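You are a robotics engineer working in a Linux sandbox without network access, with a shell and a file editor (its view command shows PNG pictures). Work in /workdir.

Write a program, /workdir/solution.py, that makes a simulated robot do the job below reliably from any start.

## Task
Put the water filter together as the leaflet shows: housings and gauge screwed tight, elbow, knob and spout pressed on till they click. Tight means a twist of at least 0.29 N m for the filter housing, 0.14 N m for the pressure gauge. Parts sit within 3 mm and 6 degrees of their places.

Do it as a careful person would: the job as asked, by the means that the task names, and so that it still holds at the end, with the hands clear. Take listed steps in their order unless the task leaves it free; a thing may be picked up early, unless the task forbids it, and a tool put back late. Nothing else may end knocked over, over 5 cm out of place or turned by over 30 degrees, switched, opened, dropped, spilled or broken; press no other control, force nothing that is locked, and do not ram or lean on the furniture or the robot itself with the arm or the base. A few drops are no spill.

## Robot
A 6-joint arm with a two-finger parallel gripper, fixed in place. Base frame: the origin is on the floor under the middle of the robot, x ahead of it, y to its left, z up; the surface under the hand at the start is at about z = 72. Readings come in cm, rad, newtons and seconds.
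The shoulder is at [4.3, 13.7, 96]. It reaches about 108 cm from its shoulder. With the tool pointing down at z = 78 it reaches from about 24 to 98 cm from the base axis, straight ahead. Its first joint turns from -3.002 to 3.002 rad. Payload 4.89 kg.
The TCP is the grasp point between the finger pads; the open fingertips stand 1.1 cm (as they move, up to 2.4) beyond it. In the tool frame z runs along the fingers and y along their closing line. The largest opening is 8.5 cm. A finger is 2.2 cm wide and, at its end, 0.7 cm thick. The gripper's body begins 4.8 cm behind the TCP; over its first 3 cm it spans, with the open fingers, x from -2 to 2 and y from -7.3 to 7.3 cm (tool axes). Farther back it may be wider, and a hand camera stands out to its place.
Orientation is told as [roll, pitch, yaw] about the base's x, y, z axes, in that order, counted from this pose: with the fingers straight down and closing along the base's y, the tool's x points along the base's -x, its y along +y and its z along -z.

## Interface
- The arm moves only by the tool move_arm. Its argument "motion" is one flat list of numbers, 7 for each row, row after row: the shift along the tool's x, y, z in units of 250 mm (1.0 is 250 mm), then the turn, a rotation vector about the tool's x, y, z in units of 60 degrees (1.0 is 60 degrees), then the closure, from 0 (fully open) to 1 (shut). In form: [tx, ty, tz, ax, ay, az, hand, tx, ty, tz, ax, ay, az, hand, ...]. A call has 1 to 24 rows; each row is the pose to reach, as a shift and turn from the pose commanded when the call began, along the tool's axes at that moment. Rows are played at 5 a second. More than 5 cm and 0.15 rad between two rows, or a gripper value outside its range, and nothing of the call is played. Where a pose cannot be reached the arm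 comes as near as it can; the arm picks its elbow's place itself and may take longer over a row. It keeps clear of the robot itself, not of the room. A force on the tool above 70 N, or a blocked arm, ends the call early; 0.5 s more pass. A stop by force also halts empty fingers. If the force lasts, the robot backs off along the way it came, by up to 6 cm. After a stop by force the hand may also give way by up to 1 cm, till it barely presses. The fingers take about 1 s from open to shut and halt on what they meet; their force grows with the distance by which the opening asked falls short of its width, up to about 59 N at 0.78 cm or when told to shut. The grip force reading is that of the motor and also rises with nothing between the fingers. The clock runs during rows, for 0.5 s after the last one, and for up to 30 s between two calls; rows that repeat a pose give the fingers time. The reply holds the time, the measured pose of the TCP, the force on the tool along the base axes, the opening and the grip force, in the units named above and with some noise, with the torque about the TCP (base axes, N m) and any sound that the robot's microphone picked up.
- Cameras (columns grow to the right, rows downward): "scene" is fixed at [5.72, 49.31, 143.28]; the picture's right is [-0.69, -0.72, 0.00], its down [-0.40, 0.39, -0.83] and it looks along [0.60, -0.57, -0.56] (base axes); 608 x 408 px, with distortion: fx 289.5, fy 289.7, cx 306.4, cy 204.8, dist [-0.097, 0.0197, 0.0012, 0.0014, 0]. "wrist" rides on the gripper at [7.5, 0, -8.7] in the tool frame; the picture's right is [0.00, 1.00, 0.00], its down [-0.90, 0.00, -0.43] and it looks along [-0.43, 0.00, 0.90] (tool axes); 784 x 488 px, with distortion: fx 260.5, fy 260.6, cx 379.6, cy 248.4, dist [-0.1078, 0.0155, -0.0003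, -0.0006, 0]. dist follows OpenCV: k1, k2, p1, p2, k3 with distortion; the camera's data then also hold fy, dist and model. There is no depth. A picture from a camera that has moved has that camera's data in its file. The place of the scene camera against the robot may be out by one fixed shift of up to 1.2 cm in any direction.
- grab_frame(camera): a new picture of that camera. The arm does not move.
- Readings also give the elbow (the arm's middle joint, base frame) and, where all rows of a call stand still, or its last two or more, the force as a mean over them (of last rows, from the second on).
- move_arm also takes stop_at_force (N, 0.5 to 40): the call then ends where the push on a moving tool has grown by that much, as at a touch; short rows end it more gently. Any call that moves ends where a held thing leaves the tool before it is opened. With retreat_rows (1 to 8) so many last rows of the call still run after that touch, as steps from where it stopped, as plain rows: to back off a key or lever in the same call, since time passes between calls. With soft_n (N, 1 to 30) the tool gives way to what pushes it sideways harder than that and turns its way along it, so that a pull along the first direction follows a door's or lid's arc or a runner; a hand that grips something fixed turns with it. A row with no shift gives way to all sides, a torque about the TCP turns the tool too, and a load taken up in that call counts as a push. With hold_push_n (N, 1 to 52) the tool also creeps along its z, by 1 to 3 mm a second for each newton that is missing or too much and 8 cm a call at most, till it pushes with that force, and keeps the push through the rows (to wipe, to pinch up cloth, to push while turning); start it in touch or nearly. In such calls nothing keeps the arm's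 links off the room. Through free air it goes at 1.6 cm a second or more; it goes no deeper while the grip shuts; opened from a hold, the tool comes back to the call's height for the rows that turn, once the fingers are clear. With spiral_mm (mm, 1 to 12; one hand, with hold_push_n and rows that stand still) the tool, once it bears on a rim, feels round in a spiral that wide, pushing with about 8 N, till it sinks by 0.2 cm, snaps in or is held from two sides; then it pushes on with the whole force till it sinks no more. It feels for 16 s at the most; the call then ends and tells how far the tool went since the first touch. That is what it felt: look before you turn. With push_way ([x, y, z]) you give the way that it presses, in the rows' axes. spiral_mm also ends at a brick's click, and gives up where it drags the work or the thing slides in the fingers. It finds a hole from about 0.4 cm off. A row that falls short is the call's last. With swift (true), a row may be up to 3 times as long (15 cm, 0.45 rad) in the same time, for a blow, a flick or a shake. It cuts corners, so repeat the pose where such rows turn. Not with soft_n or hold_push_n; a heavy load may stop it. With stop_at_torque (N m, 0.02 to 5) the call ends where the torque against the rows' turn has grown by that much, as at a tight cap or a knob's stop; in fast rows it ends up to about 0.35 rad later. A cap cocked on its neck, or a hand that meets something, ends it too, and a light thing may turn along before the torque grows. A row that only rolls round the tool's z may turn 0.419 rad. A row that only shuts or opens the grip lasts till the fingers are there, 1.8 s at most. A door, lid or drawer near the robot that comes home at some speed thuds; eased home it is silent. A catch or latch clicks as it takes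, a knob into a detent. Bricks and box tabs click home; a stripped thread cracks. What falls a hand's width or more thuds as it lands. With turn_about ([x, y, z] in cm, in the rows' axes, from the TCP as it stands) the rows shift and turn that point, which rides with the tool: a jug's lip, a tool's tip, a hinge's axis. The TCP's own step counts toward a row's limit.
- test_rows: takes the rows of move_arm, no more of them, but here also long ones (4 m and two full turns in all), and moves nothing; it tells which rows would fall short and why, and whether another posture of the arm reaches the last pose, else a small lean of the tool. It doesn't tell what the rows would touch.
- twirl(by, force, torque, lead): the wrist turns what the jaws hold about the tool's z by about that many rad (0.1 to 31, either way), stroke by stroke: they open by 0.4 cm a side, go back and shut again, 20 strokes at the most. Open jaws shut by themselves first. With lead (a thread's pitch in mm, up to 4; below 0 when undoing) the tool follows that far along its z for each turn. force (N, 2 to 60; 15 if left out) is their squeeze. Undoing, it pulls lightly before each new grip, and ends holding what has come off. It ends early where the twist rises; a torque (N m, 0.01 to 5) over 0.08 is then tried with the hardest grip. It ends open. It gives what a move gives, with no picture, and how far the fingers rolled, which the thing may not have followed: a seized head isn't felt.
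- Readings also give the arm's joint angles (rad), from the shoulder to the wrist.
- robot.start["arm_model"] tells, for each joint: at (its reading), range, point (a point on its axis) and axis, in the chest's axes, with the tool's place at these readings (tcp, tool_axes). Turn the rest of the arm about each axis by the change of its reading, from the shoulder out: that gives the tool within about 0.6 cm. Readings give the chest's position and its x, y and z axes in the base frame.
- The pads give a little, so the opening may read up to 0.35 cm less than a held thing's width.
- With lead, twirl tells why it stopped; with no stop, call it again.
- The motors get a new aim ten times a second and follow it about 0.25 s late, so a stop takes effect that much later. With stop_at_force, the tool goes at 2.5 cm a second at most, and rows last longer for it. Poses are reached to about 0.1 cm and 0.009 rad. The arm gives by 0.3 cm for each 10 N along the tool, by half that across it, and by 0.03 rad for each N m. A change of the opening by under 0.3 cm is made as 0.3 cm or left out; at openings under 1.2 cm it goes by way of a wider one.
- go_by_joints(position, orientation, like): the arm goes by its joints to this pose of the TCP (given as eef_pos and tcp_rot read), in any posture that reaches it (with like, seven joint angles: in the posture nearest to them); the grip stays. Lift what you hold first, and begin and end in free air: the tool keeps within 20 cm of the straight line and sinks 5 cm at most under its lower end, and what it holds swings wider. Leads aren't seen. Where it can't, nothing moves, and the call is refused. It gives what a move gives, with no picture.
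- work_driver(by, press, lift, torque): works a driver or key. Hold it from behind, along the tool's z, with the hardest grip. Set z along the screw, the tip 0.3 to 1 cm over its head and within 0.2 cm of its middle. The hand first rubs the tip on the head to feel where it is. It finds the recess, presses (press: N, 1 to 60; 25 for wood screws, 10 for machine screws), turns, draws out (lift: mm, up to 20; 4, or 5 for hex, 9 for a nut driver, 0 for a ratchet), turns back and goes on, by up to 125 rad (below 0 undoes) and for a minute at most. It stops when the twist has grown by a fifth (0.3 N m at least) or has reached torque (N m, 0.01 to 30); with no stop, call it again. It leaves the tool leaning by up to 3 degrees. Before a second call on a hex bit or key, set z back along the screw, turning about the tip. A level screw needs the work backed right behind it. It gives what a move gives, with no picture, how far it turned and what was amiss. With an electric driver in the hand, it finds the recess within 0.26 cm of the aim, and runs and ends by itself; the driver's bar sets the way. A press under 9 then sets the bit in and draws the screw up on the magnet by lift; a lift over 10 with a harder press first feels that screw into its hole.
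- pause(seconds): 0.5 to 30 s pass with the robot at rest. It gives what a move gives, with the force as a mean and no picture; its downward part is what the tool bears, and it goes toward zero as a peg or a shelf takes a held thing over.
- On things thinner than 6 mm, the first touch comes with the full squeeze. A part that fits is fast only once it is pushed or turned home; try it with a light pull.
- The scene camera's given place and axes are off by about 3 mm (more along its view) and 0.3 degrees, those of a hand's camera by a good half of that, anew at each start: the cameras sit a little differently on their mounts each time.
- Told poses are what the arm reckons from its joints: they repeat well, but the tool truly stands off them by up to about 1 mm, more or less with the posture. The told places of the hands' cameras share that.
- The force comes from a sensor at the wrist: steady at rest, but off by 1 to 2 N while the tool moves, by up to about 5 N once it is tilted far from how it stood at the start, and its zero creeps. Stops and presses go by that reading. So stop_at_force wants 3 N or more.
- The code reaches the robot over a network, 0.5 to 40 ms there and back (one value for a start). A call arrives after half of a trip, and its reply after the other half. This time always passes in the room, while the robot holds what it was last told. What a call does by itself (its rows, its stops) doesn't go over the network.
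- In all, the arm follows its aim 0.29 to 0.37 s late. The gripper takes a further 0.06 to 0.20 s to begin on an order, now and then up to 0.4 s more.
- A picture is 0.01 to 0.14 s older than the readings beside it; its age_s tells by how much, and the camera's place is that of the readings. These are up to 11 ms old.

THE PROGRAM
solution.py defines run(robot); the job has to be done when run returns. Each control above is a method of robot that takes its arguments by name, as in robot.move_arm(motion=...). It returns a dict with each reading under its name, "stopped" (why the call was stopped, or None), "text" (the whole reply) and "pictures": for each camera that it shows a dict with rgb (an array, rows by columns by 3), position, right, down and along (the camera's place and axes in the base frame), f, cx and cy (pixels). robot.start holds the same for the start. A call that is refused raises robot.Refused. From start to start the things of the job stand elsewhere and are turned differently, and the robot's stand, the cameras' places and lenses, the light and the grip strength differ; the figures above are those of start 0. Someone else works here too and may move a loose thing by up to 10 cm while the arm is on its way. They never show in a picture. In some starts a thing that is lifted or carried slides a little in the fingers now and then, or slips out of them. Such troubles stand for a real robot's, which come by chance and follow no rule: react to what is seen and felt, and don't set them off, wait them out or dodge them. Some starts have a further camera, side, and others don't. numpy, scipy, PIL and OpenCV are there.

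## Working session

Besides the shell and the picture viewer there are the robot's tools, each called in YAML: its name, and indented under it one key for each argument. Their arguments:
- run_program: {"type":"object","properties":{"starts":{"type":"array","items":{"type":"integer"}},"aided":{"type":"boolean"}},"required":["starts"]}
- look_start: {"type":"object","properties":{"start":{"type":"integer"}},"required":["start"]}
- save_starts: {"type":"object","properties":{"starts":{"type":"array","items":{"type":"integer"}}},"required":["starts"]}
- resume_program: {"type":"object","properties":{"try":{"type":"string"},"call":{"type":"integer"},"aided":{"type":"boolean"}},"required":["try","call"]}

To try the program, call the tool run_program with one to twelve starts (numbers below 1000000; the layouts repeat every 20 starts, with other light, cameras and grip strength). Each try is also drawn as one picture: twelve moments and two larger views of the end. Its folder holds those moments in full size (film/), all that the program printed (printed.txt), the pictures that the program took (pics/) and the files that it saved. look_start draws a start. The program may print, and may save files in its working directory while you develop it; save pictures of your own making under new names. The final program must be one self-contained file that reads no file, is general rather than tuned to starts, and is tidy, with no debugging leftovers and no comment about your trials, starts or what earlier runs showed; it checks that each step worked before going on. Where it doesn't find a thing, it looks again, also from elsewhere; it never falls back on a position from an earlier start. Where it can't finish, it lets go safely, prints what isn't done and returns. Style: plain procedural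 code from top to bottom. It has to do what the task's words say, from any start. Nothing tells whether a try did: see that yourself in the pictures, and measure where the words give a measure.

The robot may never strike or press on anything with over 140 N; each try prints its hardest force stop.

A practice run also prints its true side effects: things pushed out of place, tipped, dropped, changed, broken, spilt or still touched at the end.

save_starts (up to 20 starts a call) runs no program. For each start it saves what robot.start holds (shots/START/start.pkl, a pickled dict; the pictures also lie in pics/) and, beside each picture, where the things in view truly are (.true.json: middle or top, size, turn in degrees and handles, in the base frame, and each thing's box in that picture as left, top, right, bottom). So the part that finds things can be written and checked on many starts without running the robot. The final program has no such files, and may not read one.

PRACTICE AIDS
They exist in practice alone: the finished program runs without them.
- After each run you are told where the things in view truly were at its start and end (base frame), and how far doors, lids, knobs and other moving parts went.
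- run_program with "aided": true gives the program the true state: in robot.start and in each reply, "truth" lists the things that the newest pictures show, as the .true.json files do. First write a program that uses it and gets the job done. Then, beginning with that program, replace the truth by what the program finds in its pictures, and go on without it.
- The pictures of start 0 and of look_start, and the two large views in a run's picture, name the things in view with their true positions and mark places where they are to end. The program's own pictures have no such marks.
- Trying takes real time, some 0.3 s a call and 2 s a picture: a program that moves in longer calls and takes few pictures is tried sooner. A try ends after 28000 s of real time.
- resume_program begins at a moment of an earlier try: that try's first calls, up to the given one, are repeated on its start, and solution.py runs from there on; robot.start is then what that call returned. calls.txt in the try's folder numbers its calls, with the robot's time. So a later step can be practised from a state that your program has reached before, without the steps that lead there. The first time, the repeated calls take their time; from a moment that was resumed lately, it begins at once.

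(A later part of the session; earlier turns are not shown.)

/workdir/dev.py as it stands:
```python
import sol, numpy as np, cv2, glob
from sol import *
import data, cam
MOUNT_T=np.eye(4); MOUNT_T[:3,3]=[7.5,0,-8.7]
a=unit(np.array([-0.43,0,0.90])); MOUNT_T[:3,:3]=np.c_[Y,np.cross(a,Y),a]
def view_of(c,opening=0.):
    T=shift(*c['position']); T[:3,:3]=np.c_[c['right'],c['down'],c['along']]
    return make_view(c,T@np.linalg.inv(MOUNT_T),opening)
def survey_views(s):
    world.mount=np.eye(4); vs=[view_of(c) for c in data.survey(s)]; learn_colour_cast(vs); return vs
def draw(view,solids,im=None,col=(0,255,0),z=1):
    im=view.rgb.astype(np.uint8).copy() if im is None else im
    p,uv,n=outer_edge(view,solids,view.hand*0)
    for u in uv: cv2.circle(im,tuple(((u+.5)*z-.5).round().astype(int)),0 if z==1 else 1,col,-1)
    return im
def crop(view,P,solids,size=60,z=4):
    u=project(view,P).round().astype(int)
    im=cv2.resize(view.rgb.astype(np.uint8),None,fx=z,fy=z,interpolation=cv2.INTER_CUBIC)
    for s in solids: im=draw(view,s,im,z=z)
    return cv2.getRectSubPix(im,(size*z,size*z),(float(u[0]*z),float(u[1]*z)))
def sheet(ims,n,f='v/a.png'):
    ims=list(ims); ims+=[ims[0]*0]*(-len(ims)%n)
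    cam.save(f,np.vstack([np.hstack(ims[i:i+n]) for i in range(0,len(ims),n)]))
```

```bash
cd /workdir && ls runs | tail -8; ./L 039_start0 | grep -n "" | awk '/knob/{f=1} f' | grep -n "DROP knob" ; ./L 039_start0 | sed -n '/DROP knob/,$p' | cut -c1-220 | head -120
```

```text
038_start6
038_start8
039_start0
039_start11
039_start12
039_start19
039_start4
039_start9
314:318:DROP knob [69.23 -4.21 77.52]
DROP knob [69.23 -4.21 77.52]
PRINT knob dropped on purpose
WITHDRAW call 1339 held None
BASE sup 0.84 seen [81.57 14.88] -0.52 known [81.60 14.89] -0.54 ([81.5, 14.9], -91.0)
ONSEAT 1s knob best 0.15 []
SURVEY 29s base [81.60 14.89] -0.54 ([81.5, 14.9, 75.4], -91.0) mount [-0.02 0.15 -0.16] [0.04 0.12 -0.06]
   knob2.19 elbo2.28 spou1.09
TRUE [([68.0, -7.2, 73.7], 180)] FOUND ['[67.98 -7.27 73.69]']
STEP 10 knob call 1380 cpu 598
BASE sup 0.83 seen [81.59 14.88] -0.53 known [81.60 14.89] -0.54 ([81.5, 14.9], -91.0)
MOUTH -0.494
INSPECT 2s knob c[68.04 -7.25 73.68] tilt 180.0 head -0.0 ERR[0.04 -0.05 -0.02] ttilt 180.0 tyaw 2.0 merit 2.16 sup 0.59 agr 0.81 [335, 336, 337]
PLAN none 2.3s
PLAN none 2.3s
PLAN none 2.1s
PLAN none 2.4s
PLAN 1.3s hold [0.00 0.00 1.30] cost 1.12 tilt 35 spin -76 -> [48.00 3.52 74.20] tilt 56 spin -82
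PLAN 0.4s hold [0.00 0.00 1.30] cost 0.82 tilt 45 spin 90 -> [77.08 10.54 75.90] tilt 45 spin -1
HOVER True knob c[68.04 -7.25 73.66] tilt 180.0 head -0.0 ERR[0.04 -0.05 -0.04] ttilt 180.0 tyaw 2.0 sup 0.63 agr 0.80/0.81 338
REF knob c[68.06 -7.25 73.66] tilt 180.0 head -0.0 ERR[0.06 -0.05 -0.04] ttilt 180.0 tyaw 2.0 w 2.96
GRIP 340 kept knob c[47.97 4.58 77.19] tilt 90.2 head -0.0 ERR[-0.03 -0.02 -0.01] ttilt 90.0 tyaw 0.0
MOUTH 0.347
INSPECT 2s knob c[48.62 4.30 73.09] tilt 0.0 head -0.0 ERR[0.02 -0.10 -0.41] ttilt 86.0 tyaw 3.0 merit 2.12 sup 0.50 agr 0.79 [341, 342, 343]
PLAN 3.6s hold [0.00 0.00 1.30] cost 0.29 tilt 12 spin -16 -> [77.08 10.54 75.90] tilt 12 spin -1
HOVER True knob c[48.62 4.30 73.08] tilt 0.0 head -0.0 ERR[0.02 -0.10 -0.42] ttilt 86.0 tyaw 3.0 sup 0.50 agr 0.77/0.78 344
PRINT knob the knob was not gripped
WITHDRAW call 1429 held None
BASE sup 0.84 seen [81.60 14.91] -0.49 known [81.60 14.87] -0.56 ([81.5, 14.9], -91.0)
ONSEAT 1s knob best 0.13 []
SURVEY 48s base [81.60 14.87] -0.56 ([81.5, 14.9, 75.4], -91.0) mount [-0.02 0.15 -0.16] [0.04 0.12 -0.06]
   knob2.07 elbo2.27 spou1.21
TRUE [([48.5, 4.3, 73.5], 86)] FOUND ['[48.45 4.06 73.13]']
STEP 10 knob call 1480 cpu 665
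BASE sup 0.84 seen [81.59 14.90] -0.52 known [81.60 14.87] -0.56 ([81.5, 14.9], -91.0)
MOUTH 0.363
INSPECT 2s knob c[48.42 4.21 73.09] tilt 0.0 head -0.0 ERR[-0.08 -0.09 -0.41] ttilt 86.0 tyaw -13.0 merit 2.15 sup 0.52 agr 0.79 [370, 371, 372]
PLAN 2.9s hold [0.00 0.00 1.30] cost 0.32 tilt 12 spin 14 -> [77.06 10.51 75.90] tilt 12 spin -1
HOVER True knob c[48.41 4.21 73.08] tilt 0.0 head -0.0 ERR[-0.09 -0.09 -0.42] ttilt 86.0 tyaw -13.0 sup 0.50 agr 0.72/0.76 373
PRINT knob the knob was not gripped
WITHDRAW call 1498 held None
BASE sup 0.83 seen [81.59 14.90] -0.54 known [81.61 14.89] -0.55 ([81.5, 14.9], -91.0)
SURVEY 38s base [81.61 14.89] -0.55 ([81.5, 14.9, 75.4], -91.0) mount [-0.02 0.15 -0.16] [0.04 0.12 -0.06]
   knob2.05 elbo2.29 spou1.20
TRUE [([49.0, 4.3, 73.5], 86)] FOUND ['[48.98 4.11 73.12]']
STEP 10 knob call 1559 cpu 708
BASE sup 0.84 seen [81.57 14.89] -0.54 known [81.61 14.89] -0.55 ([81.5, 14.9], -91.0)
MOUTH 0.405
INSPECT 2s knob c[48.98 4.17 73.12] tilt 0.0 head -0.0 ERR[-0.02 -0.13 -0.38] ttilt 86.0 tyaw 16.0 merit 2.13 sup 0.50 agr 0.79 [399, 400, 401]
PLAN 2.6s hold [0.00 0.00 1.30] cost 0.32 tilt 12 spin -46 -> [77.05 10.53 75.90] tilt 12 spin -1
HOVER True knob c[48.98 4.14 73.12] tilt 0.0 head 0.0 ERR[-0.02 -0.16 -0.38] ttilt 86.0 tyaw 16.0 sup 0.48 agr 0.78/0.80 402
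REF knob c[48.98 4.14 73.12] tilt 0.0 head -0.0 ERR[0.08 -0.16 -0.38] ttilt 86.0 tyaw 15.0 w 3.37
GRIP 404 kept knob c[77.06 10.48 81.59] tilt 0.1 head 44.3 ERR[0.16 -0.12 -0.31] ttilt 86.0 tyaw 59.0
NOTE 1586 6 None [-5.60 0.70 5.40] 
NOTE 1588 11 None [-3.80 -0.20 2.70] 
PRINT knob the knob does not go onto its seat
WITHDRAW call 1589 held knob
GRIP 405 kept knob c[47.99 4.55 76.11] tilt 0.1 head 30.1 ERR[0.19 -0.15 -0.49] ttilt 85.0 tyaw 44.0
BASE sup 0.83 seen [81.59 14.90] -0.54 known [81.61 14.88] -0.55 ([81.5, 14.9], -91.0)
ONSEAT 1s knob best 0.13 []
SURVEY 31s base [81.61 14.88] -0.55 ([81.5, 14.9, 75.4], -91.0) mount [-0.02 0.15 -0.16] [0.04 0.12 -0.06]
   knob2.00 elbo2.27 spou1.24
TRUE [([47.8, 4.7, 73.5], 86)] FOUND ['[47.81 4.52 73.11]']
STEP 10 knob call 1661 cpu 745
BASE sup 0.84 seen [81.58 14.87] -0.54 known [81.61 14.88] -0.55 ([81.5, 14.9], -91.0)
MOUTH 0.396
INSPECT 2s knob c[47.91 4.50 73.08] tilt 0.0 head -0.0 ERR[0.11 -0.20 -0.42] ttilt 86.0 tyaw 44.0 merit 2.09 sup 0.52 agr 0.78 [431, 432, 433]
PLAN 2.7s hold [0.00 0.00 1.30] cost 0.29 tilt 12 spin -16 -> [77.06 10.50 75.90] tilt 12 spin -1
HOVER True knob c[47.92 4.49 73.06] tilt 0.0 head -0.0 ERR[0.12 -0.21 -0.44] ttilt 86.0 tyaw 44.0 sup 0.50 agr 0.77/0.79 434
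REF knob c[47.92 4.50 73.06] tilt 0.0 head -0.0 ERR[0.12 -0.10 -0.44] ttilt 86.0 tyaw 43.0 w 3.4
GRIP 436 kept knob c[77.03 10.55 81.51] tilt 0.2 head 14.8 ERR[0.23 -0.15 -0.39] ttilt 86.0 tyaw 58.0
NOTE 1689 6 None [-5.40 -2.30 4.90] 
NOTE 1691 11 None [-1.70 -0.30 0.20] stopped in row 2: it sank and bears again, or is h
LANDED 75.62
PRESSED 
STEP 11 elbow call 1726 cpu 751
BASE sup 0.62 seen [81.61 14.90] -0.42 known [81.60 14.85] -0.55 ([81.6, 14.9], -91.0)
INSPECT 2s elbow c[66.93 12.43 72.89] tilt 91.0 head -21.1 ERR[-0.17 0.03 -0.01] ttilt 90.0 tyaw 160.0 merit 2.36 sup 0.68 agr 0.85 [438, 439, 440]
PLAN none 1.4s
PLAN 0.3s hold [0.65 0.00 2.40] cost 1.43 tilt 35 spin -110 -> [51.87 6.38 72.00] tilt 56 spin -15
HOVER True elbow c[66.95 12.41 72.89] tilt 91.4 head -20.1 ERR[-0.15 0.01 -0.01] ttilt 90.0 tyaw 160.0 sup 0.63 agr 0.57/0.73 441
PRINT elbow the fingers met something on their way to the elbow
WITHDRAW call 1747 held None
BASE sup 0.62 seen [81.60 14.88] -0.44 known [81.61 14.88] -0.54 ([81.6, 14.9], -91.0)
SURVEY 24s base [81.61 14.88] -0.54 ([81.6, 14.9, 75.4], -91.0) mount [-0.02 0.15 -0.16] [0.04 0.12 -0.06]
   elbo2.25 spou1.11
TRUE [([67.1, 12.4, 72.9], 90)] FOUND ['[66.86 12.43 72.91]']
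STEP 11 elbow call 1787 cpu 779
BASE sup 0.62 seen [81.58 14.87] -0.43 known [81.61 14.88] -0.54 ([81.6, 14.9], -91.0)
INSPECT 3s elbow c[66.94 12.45 72.88] tilt 90.8 head -21.0 ERR[-0.16 0.05 -0.02] ttilt 90.0 tyaw 160.0 merit 2.38 sup 0.69 agr 0.85 [459, 460, 461]
PLAN none 1.4s
PLAN 0.8s hold [0.65 0.00 2.40] cost 3.43 tilt 35 spin -110 -> [51.87 6.14 72.00] tilt 56 spin -16
HOVER True elbow c[66.95 12.44 72.90] tilt 91.4 head -20.2 ERR[-0.15 0.04 -0.00] ttilt 90.0 tyaw 160.0 sup 0.62 agr 0.56/0.72 462
PRINT elbow the fingers met something on their way to the elbow
WITHDRAW call 1803 held None
BASE sup 0.62 seen [81.59 14.90] -0.45 known [81.61 14.88] -0.52 ([81.6, 14.9], -91.0)
SURVEY 33s base [81.61 14.88] -0.52 ([81.6, 14.9, 75.4], -91.0) mount [-0.02 0.15 -0.16] [0.04 0.12 -0.06]
   elbo2.24 spou1.21
TRUE [([67.1, 12.4, 72.9], 90)] FOUND ['[66.87 12.43 72.95]']
STEP 11 elbow call 1864 cpu 817
BASE sup 0.61 seen [81.63 14.90] -0.50 known [81.61 14.88] -0.52 ([81.6, 14.9], -91.0)
INSPECT 3s elbow c[66.94 12.44 72.88] tilt 90.9 head -20.5 ERR[-0.16 0.04 -0.02] ttilt 90.0 tyaw 160.0 merit 2.35 sup 0.68 agr 0.84 [488, 489, 490]
PLAN none 1.4s
PLAN 1.0s hold [0.65 0.00 2.40] cost 5.43 tilt 35 spin -110 -> [51.87 6.13 72.00] tilt 56 spin -16
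HOVER True elbow c[66.95 12.43 72.89] tilt 91.3 head -20.1 ERR[-0.15 0.03 -0.01] ttilt 90.0 tyaw 160.0 sup 0.62 agr 0.57/0.72 491
PRINT elbow the fingers met something on their way to the elbow
WITHDRAW call 1880 held None
BASE sup 0.62 seen [81.59 14.92] -0.44 known [81.62 14.88] -0.53 ([81.6, 14.9], -91.0)
SURVEY 36s base [81.62 14.88] -0.53 ([81.6, 14.9, 75.4], -91.0) mount [-0.02 0.15 -0.16] [0.04 0.12 -0.06]
   elbo2.23 spou1.21
TRUE [([67.1, 12.4, 72.9], 90)] FOUND ['[66.88 12.43 72.96]']
STEP 11 elbow call 1945 cpu 859
BASE sup 0.62 seen [81.63 14.89] -0.49 known [81.62 14.88] -0.53 ([81.6, 14.9], -91.0)
INSPECT 3s elbow c[66.93 12.43 72.89] tilt 90.7 head -20.6 ERR[-0.17 0.03 -0.01] ttilt 90.0 tyaw 160.0 merit 2.36 sup 0.68 agr 0.84 [517, 518, 519]
PLAN none 1.5s
PLAN 1.0s hold [0.65 0.00 2.40] cost 7.43 tilt 35 spin -110 -> [51.87 6.14 72.00] tilt 56 spin -16
HOVER True elbow c[66.94 12.42 72.91] tilt 90.7 head -20.1 ERR[-0.16 0.02 0.01] ttilt 90.0 tyaw 160.0 sup 0.62 agr 0.57/0.73 520
PRINT elbow the fingers met something on their way to the elbow
WITHDRAW call 1962 held None
BASE sup 0.62 seen [81.59 14.90] -0.49 known [81.62 14.88] -0.54 ([81.6, 14.9], -91.0)
SURVEY 37s base [81.62 14.88] -0.54 ([81.6, 14.9, 75.4], -91.0) mount [-0.02 0.15 -0.16] [0.04 0.12 -0.06]
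```

```bash
cd /workdir && cat harness.py | head -150; cat off.py
```

```text
"""dev only: logging wrappers round sol.py"""
import sys,os,time,pickle,traceback,copy
sys.path.insert(0,'/workdir')
import numpy as np, sol
from sol import *
LOG=open('log.txt','w'); N={'calls':0,'pics':0}; TRUTH={}
def log(*a): print(*a,file=LOG,flush=True)
f2=lambda v:'['+' '.join('%.2f'%x for x in np.ravel(v))+']'
NAME={'seal':'seal','housing':'filter housing','gauge':'gauge','knob':'knob','elbow':'elbow','spout':'spout','sediment':'sediment','carbon':'carbon','softener':'softener'}
CAM=[]
LAST={}
def jumps(T,n): pass
class Spy:
    def __init__(s,r): s.r=r; s.start=r.start; s.Refused=r.Refused; s.rec=[]
    def __getattr__(s,n):
        def call(**kw):
            rep=getattr(s.r,n)(**kw); N['calls']+=1
            if n=='grab_frame': N['pics']+=1; CAM[:]=[rep['pictures']['wrist']]
            if 'truth' in rep: jumps(rep['truth'],n); TRUTH['now']=rep['truth']
            if n=='move_arm' and ('spiral_mm' in kw or rep.get('heard')): log('NOTE',N['calls'],kw.get('spiral_mm'),rep.get('heard'),f2(rep['contact_force']),(rep['stopped'] or '')[:50])
            if n=='move_arm':
                k={a:b for a,b in kw.items() if a!='motion'}
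                log('    #%d'%N['calls'],len(kw['motion'])//7,k or '',f2(rep['eef_pos']),'r',f2(np.degrees(rep['tcp_rot'])),'F',f2(rep['contact_force']),'M',f2(rep['moment']),'w',rep['gripper_width'],rep['finger_force'],(rep['stopped'] or '')[:60],rep.get('heard',''))
            return rep
        return call
def true_of(kind,c):
    T=[t for t in TRUTH.get('now',[]) if NAME.get(kind,kind) in t['name']]
    return min(T,key=lambda t:np.linalg.norm(np.array(t['centre'])-c)) if T else None
def cmp(kind,pose):
    c=apply(pose,middle(kind)); t=true_of(kind,c)
    s='%s c%s tilt %.1f head %.1f'%(kind,f2(c),np.degrees(np.arccos(np.clip(pose[2,2],-1,1))),np.degrees(heading(pose)))
    if t: s+=' ERR%s ttilt %.1f tyaw %.1f'%(f2(c-t['centre']),t['tilt'],t['yaw'])
    return s
SNAP=[]
def slim(v): 
    return dict(n=v.n,tool=v.tool,opening=v.opening)
def snap(tag,**kw):
    w={k:v for k,v in vars(world).items() if k!='sample_view'}
    SNAP.append(dict(tag=tag,call=N['calls'],world=copy.deepcopy(w),held=copy.deepcopy(arm.held),truth=TRUTH.get('now'),arm=(arm.pose,arm.opening),**copy.deepcopy(kw)))
    pickle.dump(SNAP,open('snap.pk','wb'))
def wrap_fn(name,before=None,after=None):
    f=getattr(sol,name)
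    def g(*a,**k):
        if before: before(*a,**k)
        t=time.process_time(); r=f(*a,**k)
        if after: after(r,time.process_time()-t,*a,**k)
        return r
    setattr(sol,name,g)
VIEWS=[]
def a_look(v,t):
    v.n=N['pics']; v.opening=arm.reply['gripper_width']; v.truth=TRUTH.get('now'); VIEWS.append(dict(slim(v),truth=v.truth,call=N['calls'])); pickle.dump(VIEWS,open('views.pk','wb')); log('    pic',v.n)
wrap_fn('look',after=a_look)
def a_survey(r,t):
    b=true_of('filter base',world.base[:3,3])
    log('SURVEY %.0fs'%t,'base',f2(world.base[:2,3]),'%.2f'%np.degrees(heading(world.base)),b and (b['centre'],b['yaw']),'mount',f2(world.mount[:3,3]),f2(np.degrees(Rotation.from_matrix(world.mount[:3,:3]).as_rotvec())))
    log('  ',' '.join('%s%.2f'%(p.kind[:4],p.merit) for p in world.parts)); snap('survey')
wrap_fn('survey',after=a_survey)
def a_insp(r,t,p): log('INSPECT %.0fs'%t,cmp(p.kind,p.pose),'merit %.2f sup %.2f agr %.2f'%(p.merit,p.support,p.score),[v.n for v in r]); snap('inspect',part=p,views=[v.n for v in r])
wrap_fn('inspect',after=a_insp)
def a_plan(r,t,p,*a,**k):
    if not r: log('PLAN none %.1fs'%t); return
    g,goal=r; tl=lambda P:'tilt %.0f spin %.0f'%(np.degrees(np.arccos(np.clip(-P[2,2],-1,1))),np.degrees(lean_and_spin(P)[1]))
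    log('PLAN %.1fs'%t,'hold',f2(g.hold.point),'cost %.2f'%g.cost,tl(g.pose),'->',f2(goal[:3,3]),tl(goal@g.relative))
wrap_fn('plan',after=a_plan)
def a_still(r,t,p,views,view): log('HOVER',r,cmp(p.kind,p.pose),'sup %.2f agr %.2f/%.2f'%(p.support,agreement(PATCHES[guise(p)],p.pose,[view],masks_for(p,[view],around(p))),p.score),view.n); snap('hover',part=p,views=[v.n for v in views+[view]])
wrap_fn('still_there',after=a_still)
def b_grip(view): N['grip']=arm.held.grip; N['seen']=arm.held.seen_grip; snap('grip',views=[view.n])
def a_pick(r,t,p,*a): snap('ref',views=[N['pics']]); log('REF',cmp(p.kind,arm.measured@p.grip),'w',arm.reply['gripper_width'])
wrap_fn('pick',after=a_pick)
def a_grip(r,t,view):
    p=arm.held
    log('GRIP',view.n,'kept' if p.grip is N['grip'] else 'CHANGED from '+cmp(p.kind,view.tool@N['grip'])+' to',cmp(p.kind,view.tool@p.grip))
wrap_fn('check_grip',b_grip,a_grip)
def b_step(step,*a): log('STEP',len(world.done),step.kind,'call',N['calls'],'cpu %.0f'%time.process_time()); snap('step')
wrap_fn('do_step',b_step)
def a_play(r,t,poses,**k):
    if len(poses): log('    #   e',f2(arm.measured[:3,3]-poses[-1][:3,3]),f2(np.degrees(Rotation.from_matrix(arm.measured[:3,:3]@poses[-1][:3,:3].T).as_rotvec())))
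wrap_fn('play',after=a_play)
for k,n in (('housing','tint_evidence'),('knob','hole_evidence')):
    wrap_fn(n,after=lambda r,t,*a:log('MOUTH %.3f'%r)); sol.MOUTH_EVIDENCE[k]=getattr(sol,n)
def a_above(r,t):
    b=true_of('filter base',world.base[:3,3]); p,sup=r
    log('BASE sup %.2f'%sup,'seen',f2(p[:2,3]),'%.2f'%np.degrees(heading(p)),'known',f2(world.base[:2,3]),'%.2f'%np.degrees(heading(world.base)),b and (b['centre'][:2],b['yaw']))
wrap_fn('base_from_above',after=a_above)
MER=[]
wrap_fn('fit_resting',after=lambda r,t,*a:MER.append(r))
wrap_fn('centre_seal',after=lambda r,t,st,o:log('CENTRED',f2(o)))
wrap_fn('push_seal_down',after=lambda r,t,st:log('SEALDOWN',r))
wrap_fn('find_on_seat',before=lambda *a:MER.clear(),after=lambda r,t,st,v:log('ONSEAT %.0fs'%t,st.kind,'best %.2f'%max(MER),[cmp(p.kind,p.pose)+' merit %.2f'%p.merit for p in r]))
wrap_fn('slide_on',after=lambda r,t,st:log('LANDED %.2f'%mouth_height()))
wrap_fn('push_clear',after=lambda r,t,p:log('DRAG',r))
wrap_fn('press_home',after=lambda r,t,st:log('PRESSED',arm.heard))
def b_with(): log('WITHDRAW call',N['calls'],'held',arm.held and arm.held.kind)
wrap_fn('withdraw',b_with)
def _print(*a): log('PRINT',*a); print(*a)
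sol.print=_print
wrap_fn('screw_home',after=lambda r,t,*a:log('TURNED %.0f'%np.degrees(world.turned)))
def restore(folder,call):
    S=[s for s in pickle.load(open(folder+'/snap.pk','rb')) if s['call']<=call][-1]
    world.failed_grasps=[]; world.doubted_places=[]; world.setbacks=0; vars(world).update(S['world']); world.done=STEPS[:len(world.done)]; arm.pose,arm.opening=S['arm']
    N['calls']=call+1; v=sol.look(); world.sample_view=sol.make_view(dict(CAM[0]),v.tool,0.)
"""offline access to a run"""
import sol, numpy as np, cv2, glob, pickle, cam, sys, copy, time
from sol import *
from dev import crop, sheet, draw
f2=lambda v:'['+' '.join('%.2f'%x for x in np.ravel(v))+']'
class Run:
    def __init__(s,pre):
        s.d=sorted(glob.glob('/workdir/runs/'+pre+'*'))[-1]; s.snaps=pickle.load(open(s.d+'/snap.pk','rb')); s.V={v['n']:v for v in pickle.load(open(s.d+'/views.pk','rb'))}
        s.files=sorted(f for f in glob.glob(s.d+'/pics/*wrist.png') if not f.split('/')[-1].startswith('000')); s.files.sort(key=lambda f:int(f.split('/')[-1].split('_')[0]))
    def view(s,n):
        v=s.V[n]; r=make_view(cam.load(s.files[n-1]),v['tool'],v['opening']); r.n=n; r.truth=v['truth']; return r
    def load(s,snap):
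        world.failed_grasps=[]; world.setbacks=0; vars(world).update(copy.deepcopy(snap['world'])); arm.held=None; arm.pose,arm.opening=snap['arm']; arm.reply={'gripper_width':arm.opening}
        part=snap.get('part') or snap['held']
        if part is not None:
            same=[p for p in world.parts if p.kind==part.kind]
            part=min(same,key=lambda p:abs(p.pose-part.pose).sum()) if same else part
            if snap['held'] is not None: arm.held=part
        return part,[s.view(n) for n in snap.get('views',[])]
    def tagged(s,tag,kind=None): return [x for x in s.snaps if x['tag']==tag and (kind is None or (x.get('part') or x['held']).kind==kind)]
```

```bash
cd /workdir && grep -v '#   e' runs/039_start0/log.txt | sed -n '/#1685 /,/#1726 /p' | cut -c1-200
```

```text
    #1685 8 {'stop_at_force': 4.0} [76.79 10.55 80.15] r [0.57 -12.09 -0.92] F [-1.80 -0.40 -0.20] M [0.04 -0.27 0.04] w 3.4 58.3  
    #1686 1  [76.88 10.44 80.04] r [0.57 -12.09 -0.92] F [-2.30 -0.80 -0.20] M [0.11 -0.33 0.05] w 3.4 58.9  
    #1687 1  [76.79 10.53 80.05] r [0.57 -12.09 -0.92] F [-2.30 -0.80 -0.40] M [0.11 -0.33 0.06] w 3.4 58.8  
    #1688 8 {'stop_at_force': 4.0} [76.79 10.52 79.86] r [0.57 -12.09 -0.92] F [-1.80 -0.20 -0.30] M [0.07 -0.29 0.04] w 3.4 59.1 stopped in row 6: the force on the tool changed by as much a 
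NOTE 1689 6 None [-5.40 -2.30 4.90] 
    #1689 2 {'hold_push_n': 6, 'push_way': [0.20943782636787733, -0.009778056688923498, 0.9777730751527611], 'spiral_mm': 6} [76.16 10.84 79.82] r [0.40 -12.32 -1.60] F [-5.40 -2.30 4.90] M [0.05 -0.2
    #1690 6 {'stop_at_force': 4.0} [76.20 10.87 79.82] r [0.46 -12.20 -1.60] F [-3.30 -1.20 0.90] M [0.04 -0.34 0.04] w 3.4 58.8 stopped in row 3: the force on the tool changed by as much a 
NOTE 1691 11 None [-1.70 -0.30 0.20] stopped in row 2: it sank and bears again, or is h
    #1691 2 {'hold_push_n': 6, 'push_way': [0.21139305012028914, -0.007819125673984966, 0.9773698581573587], 'spiral_mm': 11} [75.67 11.16 78.44] r [0.63 -12.66 -2.23] F [-1.70 -0.30 0.20] M [0.03 -0.
LANDED 75.62
    #1692 1  [75.66 11.16 78.44] r [0.57 -12.78 -2.23] F [-2.20 -0.20 2.10] M [0.04 -0.31 0.03] w 3.4 58.2  
    #1693 1  [75.66 11.16 78.44] r [0.57 -12.78 -2.23] F [-2.90 -0.60 3.80] M [0.08 -0.33 0.03] w 3.4 58.7  
    #1694 1  [75.66 11.16 78.44] r [0.57 -12.89 -2.23] F [-4.50 -0.30 8.00] M [0.03 -0.36 0.04] w 3.4 59.0  
    #1695 1  [75.66 11.16 78.44] r [0.57 -13.01 -2.18] F [-5.00 0.10 9.70] M [0.02 -0.37 0.03] w 3.4 58.2  
    #1696 1  [75.66 11.16 78.44] r [0.52 -13.01 -2.18] F [-5.60 0.40 11.90] M [-0.05 -0.30 0.03] w 3.4 59.1  
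    #1697 1  [75.66 11.17 78.43] r [0.52 -13.01 -2.18] F [-6.20 -0.50 13.90] M [-0.13 -0.32 -0.01] w 3.4 58.7  
    #1698 1  [75.66 11.17 78.43] r [0.52 -13.06 -2.18] F [-7.20 0.10 16.70] M [-0.10 -0.29 0.01] w 3.4 59.1  
    #1699 1  [75.66 11.17 78.43] r [0.40 -13.18 -2.18] F [-7.60 0.00 19.80] M [-0.15 -0.27 -0.01] w 3.4 59.0  
    #1700 1  [75.65 11.18 78.43] r [0.29 -13.41 -2.23] F [-4.20 0.10 20.80] M [-0.19 -0.37 0.02] w 3.4 59.2  
    #1701 1  [75.64 11.18 78.42] r [0.29 -13.52 -2.23] F [-4.40 0.40 22.80] M [-0.23 -0.34 0.01] w 3.4 59.0  
    #1702 1  [75.64 11.18 78.42] r [0.29 -13.52 -2.23] F [-4.90 0.20 25.10] M [-0.19 -0.32 0.02] w 3.4 58.9  
    #1703 1  [75.64 11.18 78.42] r [0.29 -13.52 -2.23] F [-5.80 0.10 27.00] M [-0.15 -0.35 0.01] w 3.4 59.1  
    #1704 1  [75.64 11.18 78.40] r [0.34 -13.58 -2.18] F [-7.00 0.20 30.70] M [-0.12 -0.37 0.02] w 3.4 58.3  
    #1705 1  [75.57 11.21 78.34] r [0.46 -13.46 -2.18] F [-9.00 1.00 31.20] M [-0.10 -0.30 0.03] w 3.4 59.1  
    #1706 1  [75.51 11.23 78.28] r [0.63 -13.41 -2.18] F [-9.00 1.30 31.70] M [0.03 -0.28 0.03] w 3.4 58.9  
    #1707 1  [75.51 11.23 78.28] r [0.63 -13.52 -2.18] F [-7.50 -0.20 35.40] M [0.01 -0.20 0.04] w 3.4 58.3  
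    #1708 1  [75.51 11.23 78.28] r [0.52 -13.64 -2.18] F [-8.30 -0.20 37.10] M [-0.03 -0.25 0.04] w 3.4 58.9  
    #1709 1  [75.51 11.23 78.25] r [0.63 -13.81 -2.12] F [-6.70 1.60 38.50] M [0.02 -0.28 0.09] w 3.4 58.8  
    #1710 1  [75.52 11.22 78.14] r [0.57 -13.81 -2.01] F [-5.60 0.80 38.70] M [0.03 -0.28 0.17] w 3.4 58.9  
    #1711 1  [75.55 11.25 78.08] r [0.46 -13.87 -2.01] F [-5.20 -0.20 39.10] M [0.00 -0.35 0.17] w 3.4 58.7  
    #1712 1  [75.55 11.25 78.05] r [0.11 -13.81 -1.89] F [-5.50 0.20 41.80] M [-0.27 -0.16 0.12] w 3.4 58.8  
    #1713 1  [75.55 11.26 78.04] r [0.00 -13.81 -2.01] F [-6.70 0.00 44.90] M [-0.30 -0.34 0.10] w 3.4 58.5  
    #1714 1  [75.55 11.26 78.04] r [0.00 -13.81 -2.01] F [-5.80 -1.50 47.10] M [-0.31 -0.01 0.00] w 3.4 59.2  
    #1715 1  [75.55 11.25 78.04] r [0.06 -13.81 -2.01] F [-7.70 1.80 48.00] M [-0.30 -0.23 0.10] w 3.4 58.7  
    #1716 1  [75.55 11.25 78.04] r [0.00 -13.92 -2.01] F [-3.20 -1.20 50.10] M [0.08 -0.05 0.02] w 3.4 58.5  
    #1717 1  [75.55 11.25 78.04] r [0.06 -13.92 -2.01] F [-3.60 2.20 51.60] M [-0.17 -0.08 0.22] w 3.4 58.5  
    #1718 1  [75.55 11.25 78.04] r [0.06 -13.92 -2.01] F [-4.20 0.70 56.00] M [-0.18 0.06 0.07] w 3.4 58.8  
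    #1719 1  [75.55 11.25 78.04] r [0.06 -13.92 -2.01] F [-4.70 0.60 57.90] M [-0.23 0.05 0.09] w 3.4 58.3  
    #1720 1  [75.55 11.25 78.04] r [0.06 -13.92 -2.01] F [-5.20 0.50 60.30] M [-0.23 0.08 0.07] w 3.4 59.1  
    #1721 1  [75.55 11.25 78.04] r [0.00 -13.69 -2.01] F [3.80 0.20 25.70] M [-0.36 -0.23 0.16] w 3.4 58.5  
    #1722 1  [75.40 11.23 78.03] r [0.17 -13.24 -1.89] F [2.10 -0.40 13.60] M [-0.15 -0.23 0.14] w 3.4 58.7  
    #1723 6 {'stop_at_force': 6.0} [75.30 11.22 78.05] r [0.57 -12.72 -2.18] F [-2.30 -0.50 0.40] M [0.08 -0.32 0.04] w 3.4 58.8 stopped in row 4: the force on the tool changed by as much a 
    #1724 1  [75.21 11.22 78.06] r [0.29 -12.78 -2.18] F [-2.30 0.50 11.40] M [-0.03 -0.17 0.02] w 3.4 58.3  
PRESSED 
    #1725 1  [75.18 11.22 78.06] r [0.23 -12.78 -2.18] F [-1.60 -1.00 -0.50] M [0.13 -0.26 0.04] w 4.37 0.1  
    #1726 2  [74.05 11.17 82.26] r [0.57 -12.38 -2.29] F [-2.10 -0.40 -0.80] M [0.06 -0.33 0.00] w 4.37 0.0  
```

```bash
cd /workdir && cat src/c_vision.py; cat dev.py | head -60; cat t33.py
```

```text
# ---------------------------------------------------------------- pictures

def told_pose(camera):
    pose = shift(*camera["position"])
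    pose[:3, :3] = Rotation.from_matrix(np.transpose([camera["right"], camera["down"], camera["along"]])).as_matrix()
    return pose


def make_view(camera, tool, opening):
    """A picture with its camera, and with a mask of the pixels that show the hand."""
    lens = np.array([[camera["f"], 0, camera["cx"]], [0, camera["fy"], camera["cy"]], [0, 0, 1]])
    view = SimpleNamespace(told=told_pose(camera), tool=tool, rgb=np.array(camera["rgb"]), lens=lens,
                           dist=np.array(camera["dist"]), tones=None, looks={})
    rows, columns = view.rgb.shape[:2]
    pixels = grid(np.arange(1.5, rows, 4), np.arange(1.5, columns, 4))[..., ::-1]
    flat = cv2.undistortPointsIter(pixels.reshape(-1, 1, 2), lens, view.dist, None, None, (3, 30, 1e-6))[:, 0]
    rays = unit(np.c_[flat, np.ones(len(flat))])
    spheres = hand_spheres(round(opening, 1))
    spheres = spheres[(spheres[:, 0] < 3) & (spheres[:, 2] > -11)]
    places = apply(np.linalg.inv(camera_pose(view)) @ tool, spheres[:, :3])
    along = rays @ places.T
    margin = np.where(spheres[:, 3] > 0.8, 0.55, 0.25)
    covered = ((along > 0) & ((places ** 2).sum(1) - along ** 2 < (spheres[:, 3] + margin) ** 2)).any(1)
    view.hand = cv2.resize(covered.reshape(pixels.shape[:2]).astype(np.uint8), (columns, rows))
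    view.hand[:3] = view.hand[-3:] = view.hand[:, :3] = view.hand[:, -3:] = 1
    return view


def camera_pose(view):
    return view.told @ world.mount


def pixels_of(view, local):
    """Pixels of points given in the camera's frame; far outside the picture for those out of its field."""
    depth = np.maximum(local[..., 2], 1e-3)
    x, y = local[..., 0] / depth, local[..., 1] / depth
    k1, k2, p1, p2, k3 = view.dist
    square = x * x + y * y
    scale = 1 + square * (k1 + square * (k2 + square * k3))
    bent = np.stack([x * scale + 2 * p1 * x * y + p2 * (square + 2 * x * x),
                     y * scale + p1 * (square + 2 * y * y) + 2 * p2 * x * y], -1)
    bent = np.where(square[..., None] < 5, bent, 2 * unit(np.stack([x, y], -1)))
    return bent * np.diag(view.lens)[:2] + view.lens[:2, 2]


def project(view, points):
    return pixels_of(view, apply(np.linalg.inv(camera_pose(view)), points))


def sample(image, pixels, outside=0.0):
    return map_coordinates(image, [pixels[..., 1], pixels[..., 0]], output=np.float32, order=1, cval=outside)


def seen_values(view, image, points):
    pixels = project(view, points)
    return sample(image, pixels)[sample(view.hand, pixels, 1) == 0]


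def channels(view):
    return np.moveaxis(cv2.GaussianBlur(view.rgb.astype(np.float32), (0, 0), 0.6) + 8, -1, 0)


def raw_tones(view):
    """Log brightness, redness and blueness of each pixel."""
    red, green, blue = np.log(channels(view))
    return (red + green + blue) / 3, red - green, blue - green


def learn_colour_cast(views):
    """The bare front of the table serves as the grey card."""
    points = grid(np.arange(37, 50), np.arange(-30, 30), [TABLE])
    world.cast = [np.median(np.concatenate([seen_values(view, raw_tones(view)[i], points) for view in views]))
                  for i in (1, 2)]


def tones(view):
    """The raw tones against those of the table."""
    if view.tones is None:
        light, red, blue = raw_tones(view)
        level = np.percentile(seen_values(view, light, grid(np.arange(35, 100), np.arange(-45, 45), [TABLE])), 45)
        view.tones = [light - level] + [cv2.GaussianBlur(tone - cast, (0, 0), 0.8)
                                        for tone, cast in zip((red, blue), world.cast)]
        view.colours = channels(view) / np.exp(level + np.insert(world.cast, 1, 0)).astype(np.float32)[:, None, None]
    return view.tones


def colours(view):
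    """Red, green and blue, scaled so that the table is about 1 in each."""
    tones(view)
    return view.colours


def surroundings(light, size=31):
    small = cv2.resize(np.clip(128 + 80 * light, 0, 255).astype(np.uint8), None, fx=0.25, fy=0.25)
    return (cv2.resize(cv2.medianBlur(small, size), light.shape[::-1]).astype(np.float32) - 128) / 80


def likeness(view, kind):
    """How much each pixel looks like a thing of that kind, from 0 to 1. The view keeps the last few of these."""
    if kind not in view.looks:
        light, red, blue = tones(view)
        plain = 1 - ramp(np.hypot(red, blue), 0.2, 0.35)
        shade = 0.7 * np.clip(surroundings(light * (1 - view.hand)), -0.7, 0)
        dark = ramp(shade - light, 0.4, 0.85) * plain
        white = ramp(light - surroundings(light), 0.0, 0.25) * ramp(blue - red, -0.12, -0.04) * ramp(red, -0.1, -0.05)
        if kind == "knob":
            image = ramp(red + 0.7 * blue, 0.25, 0.6)
        elif kind in ("softener", "brass"):
            image = ramp(-blue - 0.5 * red, 0.25, 0.55)
        elif kind == "elbow":
            image = ramp(blue - red, 0.35, 0.75)
        elif kind == "housing":
            image = ramp(-red, 0.015, 0.085) * (1 - ramp(blue - red, 0.45, 0.7))
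        elif kind == "tray":
            image = ramp(red - blue + 0.2 * light, -0.05, 0.2) * plain
        elif kind in ("seal", "carbon", "dark"):
            image = dark
        elif kind == "pale":
            image = (1 - dark) * plain
        elif kind in ("sediment", "white"):
            image = white
        elif kind == "gauge":
            image = np.maximum(dark, white)
        elif kind == "spout":
            sheen = light + 3.5 * blue
            image = ramp(sheen - surroundings(sheen, 9), -0.03, 0.22)
        else:
            smooth = cv2.GaussianBlur(light, (0, 0), 0.7)
            slope = np.hypot(*np.gradient(smooth))
            image = ramp(cv2.GaussianBlur(slope, (0, 0), 1.2), 0.008, 0.05)
        view.looks = {**dict(list(view.looks.items())[-3:]), kind: image.astype(np.float32)}
    return view.looks[kind]


def blind_mask(view, solids, margin=2):
    """Pixels that show the hand or one of these solids."""
    mask = np.zeros_like(view.hand)
    for solid in solids:
        cv2.fillConvexPoly(mask, cv2.convexHull(project(view, corners(solid)).round().astype(np.int32)), 1)
    return cv2.dilate(mask, np.ones((2 * margin + 1,) * 2, np.uint8)) | view.hand


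def fuse(views, images, masks, points, doubt=0.3):
    """Mean of what the views show at these points in space, and how many views see each of them."""
    total = count = 0
    for view, image, mask in zip(views, images, masks):
        pixels = project(view, points).astype(np.float32)
        free = 1.0 - cv2.remap(mask, pixels, None, cv2.INTER_NEAREST, borderValue=1)
        total = total + free * cv2.remap(image, pixels, None, cv2.INTER_LINEAR)
        count = count + free
    return (total / (count + doubt)).astype(np.float32), count


# ---------------------------------------------------------------- fitting shapes to edges

def silhouette(solids, eye):
    """Points on the outlines of rods as seen from the eye: places, tangents and the middles of their rods."""
    found = []
    for pose, (radius, half) in solids:
        x, y, z = apply(np.linalg.inv(pose), eye)
        if radius < 0.55 and half > 0.1:
            rims = np.zeros((0, 3))
        else:
            rims = circle(int(12 + 10 * radius))
        for end in (-1, 1):
            edge = rims[(rims @ (x, y, 0) > radius) != (end * z > half)]
            found.append((pose, edge * radius + end * half * Z, np.cross(Z, edge)))
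        if np.hypot(x, y) > radius:
            count = int(half / 0.25) + 1
            heights = (np.arange(count) + 0.5) * 2 * half / count - half
            for angle in np.arctan2(y, x) + np.array([-1, 1]) * np.arccos(radius / np.hypot(x, y)):
                side = radius * np.array([np.cos(angle), np.sin(angle), 0])
                found.append((pose, side + heights[:, None] * Z, np.tile(Z, (count, 1))))
    return (np.vstack([apply(pose, points) for pose, points, _ in found]),
            np.vstack([tangents @ pose[:3, :3].T for pose, _, tangents in found]),
            np.vstack([np.tile(pose[:3, 3], (len(points), 1)) for pose, points, _ in found]))


def outer_edge(view, solids, mask):
    """The stretches of the solids' outline that stand against the background: places, pixels and normals."""
    points, tangents, middles = silhouette(solids, camera_pose(view)[:3, 3])
    pixels = project(view, points)
    normals = unit(project(view, points + 0.01 * tangents) - pixels)[:, ::-1] * (1, -1)
    normals *= np.sign(((pixels - project(view, middles)) * normals).sum(1))[:, None]
    keep = (sample(mask, pixels, 1) == 0) & (sample(mask, pixels + 2 * normals, 1) == 0)
    if len(solids) > 1:
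        own = np.zeros_like(mask)
        for solid in solids:
            hull = cv2.convexHull((project(view, corners(solid)) * 16).astype(np.int32))
            cv2.fillConvexPoly(own, hull, 1, shift=4)
        keep &= sample(own, pixels + 2.5 * normals) < 0.5
    return points[keep], pixels[keep], normals[keep]


def find_edges(view, mix, pixels, normals, reach):
    """Offset in pixels to the best edge within reach along each normal, and its weight.

    mix weighs red, green and blue into what falls off outward at the edge; None takes any contrast.
    """
    steps, spacing = np.linspace(-reach - 2, reach + 2, 41, retstep=True)
    line = pixels[:, None] + steps[None, :, None] * normals[:, None]
    slopes = np.stack([gaussian_filter1d(sample(colour, line), 0.8 / spacing, order=1) / spacing
                       for colour in colours(view)], -1)
    strength = np.linalg.norm(slopes, axis=-1) if mix is None else -slopes @ mix
    rated = np.sqrt(np.maximum(strength, 0)) * (1 - 0.5 * (steps / reach) ** 2)
    best = np.where(abs(steps) <= reach, rated, -9).argmax(1)
    before, peak, after = (strength[np.arange(len(best)), best + i] for i in (-1, 0, 1))
    between = np.clip(0.5 * (before - after) / np.minimum(before - 2 * peak + after, -1e-6), -2, 2)
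    return steps[best] + between * spacing, ramp(peak, 0.012, 0.06)


def faces(view, solid):
    """Whether the solid shows; a thin disc is a mark that shows only from its front."""
    pose, half = solid
    return half[-1] > 0.1 or unit(camera_pose(view)[:3, 3] - pose[:3, 3]) @ pose[:3, 2] > 0.25


def fit_shape(cues, pose, views, masks, spread, reach, axes=np.eye(3), calibrate=False):
    """Moves the pose till the outlines lie on edges in all views; returns it and the share of them borne out.

    A cue is a list of solids and the colour mix of their edge. spread tells how far the pose may be off:
    three shifts and three turns, in the given axes. With calibrate the camera's seat is corrected as well.
    """
    own_pivot = outline_points(cues[0][0]).mean(0)
    stiffness = 1 / np.r_[spread, [0.5, 0.5, 0.5, 0.005, 0.005, 0.005] if calibrate else [1e-6] * 6] ** 2
    moved, support = np.zeros(12), 0.0
    for share in (1, 1, 0.6, 0.4, 0.2, 0, 0):
        pivot, found = apply(pose, own_pivot), []
        for (view, mask), (solids, mix) in product(zip(views, masks), cues):
            solids = [solid for solid in placed(pose, solids) if faces(view, solid)]
            points, pixels, normals = outer_edge(view, solids, mask) if solids else ([], [], [])
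            if len(points) < 5:
                continue
            to_camera = np.linalg.inv(camera_pose(view))
            local = apply(to_camera, points)
            scale = view.lens[0, 0] / np.linalg.norm(local, axis=1).mean()
            span = max(share * reach * scale, 1.5 + 0.05 * scale)
            miss, weight = find_edges(view, mix, pixels, normals, span)
            pull = np.stack([((pixels_of(view, local + 0.01 * axis) - pixels) * normals).sum(1) * 100
                             for axis in (X, Y, Z)], 1)
            true_pull = pull @ to_camera[:3, :3]
            rows = np.c_[true_pull @ axes, np.cross(points - pivot, true_pull) @ axes, -pull, -np.cross(local, pull)]
            hits = weight * np.exp(-0.5 * (miss / (0.4 + 0.04 * scale)) ** 2)
            found.append((rows / span, miss / span, weight, hits))
        if not found:
            return pose, 0.0
        rows, misses, weights, hits = (np.concatenate(item) for item in zip(*found))
        step = np.zeros(12)
        for width in (1, 0.5, 0.3, 0.3):
            trust = weights / (1 + ((misses - rows @ step) / width) ** 2) * (8 if calibrate else 400 / (len(rows) + 50))
            step = np.linalg.solve((rows.T * trust) @ rows + np.diag(stiffness),
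                                   (rows.T * trust) @ misses - stiffness * moved)
        moved += step
        pose = shift(*axes @ step[:3]) @ about(pivot, axes @ step[3:6]) @ pose
        if calibrate:
            world.mount = world.mount @ shift(*step[6:9]) @ turn(step[9:])
        support = hits.sum() / (len(hits) + 10)
    return pose, support


def agreement(patches, pose, views, masks):
    """How well the first patch stands out in its look from what is around it; those on top of it must match too."""
    inside, around = [[] for _ in patches], []
    for view, mask in zip(views, masks):
        labels = np.zeros_like(mask)
        for label, (solids, _) in enumerate(patches, 1):
            for solid in placed(pose, solids):
                if faces(view, solid):
                    hull = cv2.convexHull((project(view, corners(solid)) * 16).astype(np.int32))
                    cv2.fillConvexPoly(labels, hull, label, shift=4)
        band = cv2.dilate(labels, np.ones((9, 9), np.uint8)) & ~cv2.dilate(labels, np.ones((3, 3), np.uint8))
        around.append(likeness(view, patches[0][1])[(band > 0) & (labels == 0) & (mask == 0)])
        for label, (_, look) in enumerate(patches, 1):
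            inside[label - 1].append(likeness(view, look)[(labels == label) & (mask == 0)])
    around, first, *on_top = (np.concatenate(values) for values in [around] + inside)
    match = np.prod([(values.sum() + 30) / (len(values) + 30) for values in on_top])
    return match * first.sum() / (len(first) + 30) - around.sum() / (len(around) + 30)


import sol, numpy as np, cv2, glob
from sol import *
import data, cam
MOUNT_T=np.eye(4); MOUNT_T[:3,3]=[7.5,0,-8.7]
a=unit(np.array([-0.43,0,0.90])); MOUNT_T[:3,:3]=np.c_[Y,np.cross(a,Y),a]
def view_of(c,opening=0.):
    T=shift(*c['position']); T[:3,:3]=np.c_[c['right'],c['down'],c['along']]
    return make_view(c,T@np.linalg.inv(MOUNT_T),opening)
def survey_views(s):
    world.mount=np.eye(4); vs=[view_of(c) for c in data.survey(s)]; learn_colour_cast(vs); return vs
def draw(view,solids,im=None,col=(0,255,0),z=1):
    im=view.rgb.astype(np.uint8).copy() if im is None else im
    p,uv,n=outer_edge(view,solids,view.hand*0)
    for u in uv: cv2.circle(im,tuple(((u+.5)*z-.5).round().astype(int)),0 if z==1 else 1,col,-1)
    return im
def crop(view,P,solids,size=60,z=4):
    u=project(view,P).round().astype(int)
    im=cv2.resize(view.rgb.astype(np.uint8),None,fx=z,fy=z,interpolation=cv2.INTER_CUBIC)
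    for s in solids: im=draw(view,s,im,z=z)
    return cv2.getRectSubPix(im,(size*z,size*z),(float(u[0]*z),float(u[1]*z)))
def sheet(ims,n,f='v/a.png'):
    ims=list(ims); ims+=[ims[0]*0]*(-len(ims)%n)
    cam.save(f,np.vstack([np.hstack(ims[i:i+n]) for i in range(0,len(ims),n)]))
from off import *
for pre,c,kind in (('035_start60',np.array([76.1,28.7,74.5]),'seal'),('035_start55',np.array([102.3,-44.5,73.9]),'carbon')):
    R=Run(pre); S=R.tagged('survey'); R.load(S[2])
    ns=[n for n,v in R.V.items() if S[1]['call']<v['call']<=S[2]['call']][-24:]; views=[R.view(n) for n in ns]
    fixed = world.leaflet + base_solids()[1:] + solids_of(world.parts + fitted())
    masks=[blind_mask(v,fixed+placed(world.base, BASE_MARKS),3) for v in views]
    t=time.time(); F=tumbled_proposals(kind,views,masks,world.low+(7,1),world.high-1); print(kind,c,'%.1fs'%(time.time()-t))
    for s,p in F:
        part=SimpleNamespace(kind=kind,pose=p); m=fit_resting(part,views,fixed+base_solids()[:1],0.8)
        print('%.2f'%s,f2(apply(p,middle(kind))),f2(p[:3,2]),f2(centre(part)),f2(part.pose[:3,2]),'%.2f %.2f'%(part.support,part.score))
```

```bash
cd /workdir && for s in 4:elbow 9:knob; do echo "=== $s"; ./L 039_start${s%:*} | sed -n "/DROP ${s#*:}/,/GAVEUP ${s#*:}/p" | grep -v '^BASE\|^WITHDRAW\|^SURVEY\|^STEP' | cut -c1-170 | uniq -c -w 9 | head -70; done
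```

```text
=== 4:elbow
      1 DROP elbow [98.51 -31.34 81.61]
      1 PRINT elbow dropped on purpose
      1    elbo2.28 spou1.12
      1 TRUE [([104.7, -33.8, 72.9], 90)] FOUND ['[104.67 -33.74 72.89]']
      1 PRINT elbow the elbow is not where it was
      1    elbo2.32 spou1.21
      1 TRUE [([104.7, -33.8, 72.9], 90)] FOUND ['[104.70 -33.76 72.85]']
      1 PRINT elbow the elbow is not where it was
      1    elbo2.32 spou1.19
      1 TRUE [([104.7, -33.8, 72.9], 90)] FOUND ['[104.68 -33.74 72.87]']
      1 PRINT elbow the elbow is not where it was
      1    elbo2.32 spou1.21
      1 TRUE [([104.7, -33.8, 72.9], 90)] FOUND ['[104.71 -33.76 72.85]']
      1 PRINT elbow the elbow is not where it was
      1 GAVEUP elbow
=== 9:knob
      1 DROP knob [71.54 -17.00 78.46]
      1 PRINT knob dropped on purpose
      1 ONSEAT 0s knob best 0.14 []
      1    knob2.02 elbo2.34 spou1.16
      1 TRUE [([70.9, -24.6, 74.1], 90)] FOUND ['[71.01 -25.09 73.72]']
      1 MOUTH 0.282
      1 INSPECT 2s knob c[71.03 -24.93 73.72] tilt 0.0 head -0.0 ERR[0.13 -0.33 -0.38] ttilt 90.0 tyaw 12.0 merit 1.98 sup 0.43 agr 0.78 [291, 292, 293]
      1 PLAN 3.3s hold [0.00 0.00 1.30] cost 0.29 tilt 12 spin -27 -> [66.97 3.28 75.90] tilt 12 spin -8
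      1 HOVER True knob c[71.05 -24.92 73.71] tilt 0.0 head -0.0 ERR[0.15 -0.32 -0.39] ttilt 90.0 tyaw 12.0 sup 0.42 agr 0.76/0.78 294
      1 REF knob c[71.01 -25.00 73.71] tilt 0.0 head -0.0 ERR[0.21 -0.20 -0.39] ttilt 88.0 tyaw 7.0 w 3.28
      1 GRIP 296 kept knob c[66.91 3.33 81.49] tilt 0.3 head 18.2 ERR[0.31 -0.17 -0.41] ttilt 88.0 tyaw 25.0
      1 NOTE 1215 6 None [-1.20 0.10 0.00] stopped in row 2: the held thing left the tool; th
      1 PRINT knob the part slipped out of the fingers
      1 ONSEAT 1s knob best 0.16 []
      1    elbo2.31 spou1.22
      1 TRUE [([55.2, 2.6, 94.8], 90)] FOUND []
      1 PRINT knob no knob is to be seen
      1 NOTE 1282 None thud [-2.10 -0.80 -0.40] 
      1    knob1.88 elbo2.31 spou1.19
      1 TRUE [([71.4, 3.0, 77.0], 86)] FOUND ['[71.48 2.91 76.81]']
      1 MOUTH -0.019
      1 INSPECT 2s knob c[71.56 2.86 76.91] tilt 75.2 head -168.4 ERR[0.16 -0.14 -0.09] ttilt 86.0 tyaw 78.0 merit 1.55 sup 0.53 agr 0.79 [347, 348, 349]
     10 PLAN none 1.0s
      1 DRAG True
      1 MOUTH 0.000
      1 INSPECT 2s knob c[71.50 2.96 76.95] tilt 47.7 head -116.1 ERR[0.10 -0.04 -0.05] ttilt 86.0 tyaw 76.0 merit 1.56 sup 0.50 agr 0.79 [350, 351, 352]
     10 PLAN none 1.2s
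      1 DRAG True
      1 MOUTH -0.021
      1 INSPECT 2s knob c[71.38 2.98 76.98] tilt 83.9 head 92.5 ERR[0.08 -0.02 -0.02] ttilt 86.0 tyaw 77.0 merit 1.65 sup 0.58 agr 0.79 [353, 354, 355]
     10 PLAN none 0.6s
      1 DRAG True
      1 MOUTH -0.149
      1 INSPECT 2s knob c[71.16 2.99 76.96] tilt 94.7 head 82.4 ERR[-0.14 -0.01 -0.04] ttilt 86.0 tyaw 76.0 merit 1.59 sup 0.51 agr 0.81 [356, 357, 358]
     10 PLAN none 0.5s
      1 DRAG True
      1 MOUTH 0.182
      1 INSPECT 2s knob c[73.15 3.40 76.92] tilt 91.6 head 103.6 ERR[0.05 -0.10 -0.08] ttilt 90.0 tyaw 100.0 merit 1.58 sup 0.51 agr 0.83 [359, 360, 361]
     10 PLAN none 0.8s
      1 DRAG True
      1 MOUTH -0.010
      1 INSPECT 2s knob c[75.34 3.63 76.94] tilt 94.3 head 86.6 ERR[-0.06 -0.07 -0.06] ttilt 90.0 tyaw 90.0 merit 1.71 sup 0.59 agr 0.89 [362, 363, 364]
     10 PLAN none 0.5s
      1 DRAG False
      1 PRINT knob the knob cannot be gripped
      1 ONSEAT 1s knob best 0.16 []
      1    knob1.62 elbo2.30 spou1.18
      1 TRUE [([75.4, 3.7, 77.0], 90)] FOUND ['[75.35 3.66 76.86]']
      1 MOUTH -0.033
      1 INSPECT 2s knob c[75.57 3.63 76.74] tilt 81.3 head -82.3 ERR[0.17 -0.07 -0.26] ttilt 90.0 tyaw 90.0 merit 1.69 sup 0.60 agr 0.85 [390, 391, 392]
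     10 PLAN none 0.6s
      1 DRAG False
      1 PRINT knob the knob cannot be gripped
      1 GAVEUP knob
```

```bash
cd /workdir && cat runs/03[5-9]*/log.txt | grep '^REF' | awk '{print $2, $NF}' | sort | awk '{k=$1; v=int($2*10+0.5)/10; c[k" "v]++} END{for(x in c) print x, c[x]}' | sort | awk '{a[$1]=a[$1]" "$2":"$3} END{for(k in a) print k, a[k]}'
```

```text
sediment  3.8:8 3.9:18
gauge  3.9:13 4:15
spout  0.9:31 1:3 1.1:3 1.9:1 2.2:14
softener  3.7:1 3.8:14 3.9:17
knob  2.9:3 3:23 3.3:1 3.4:2
carbon  3.7:3 3.8:23 3.9:11
seal  0.6:1 0.7:5 0.8:97 0.9:1
elbow  2:1 3.2:10 3.3:31
housing  5.4:34 5.5:58 5.6:42
```

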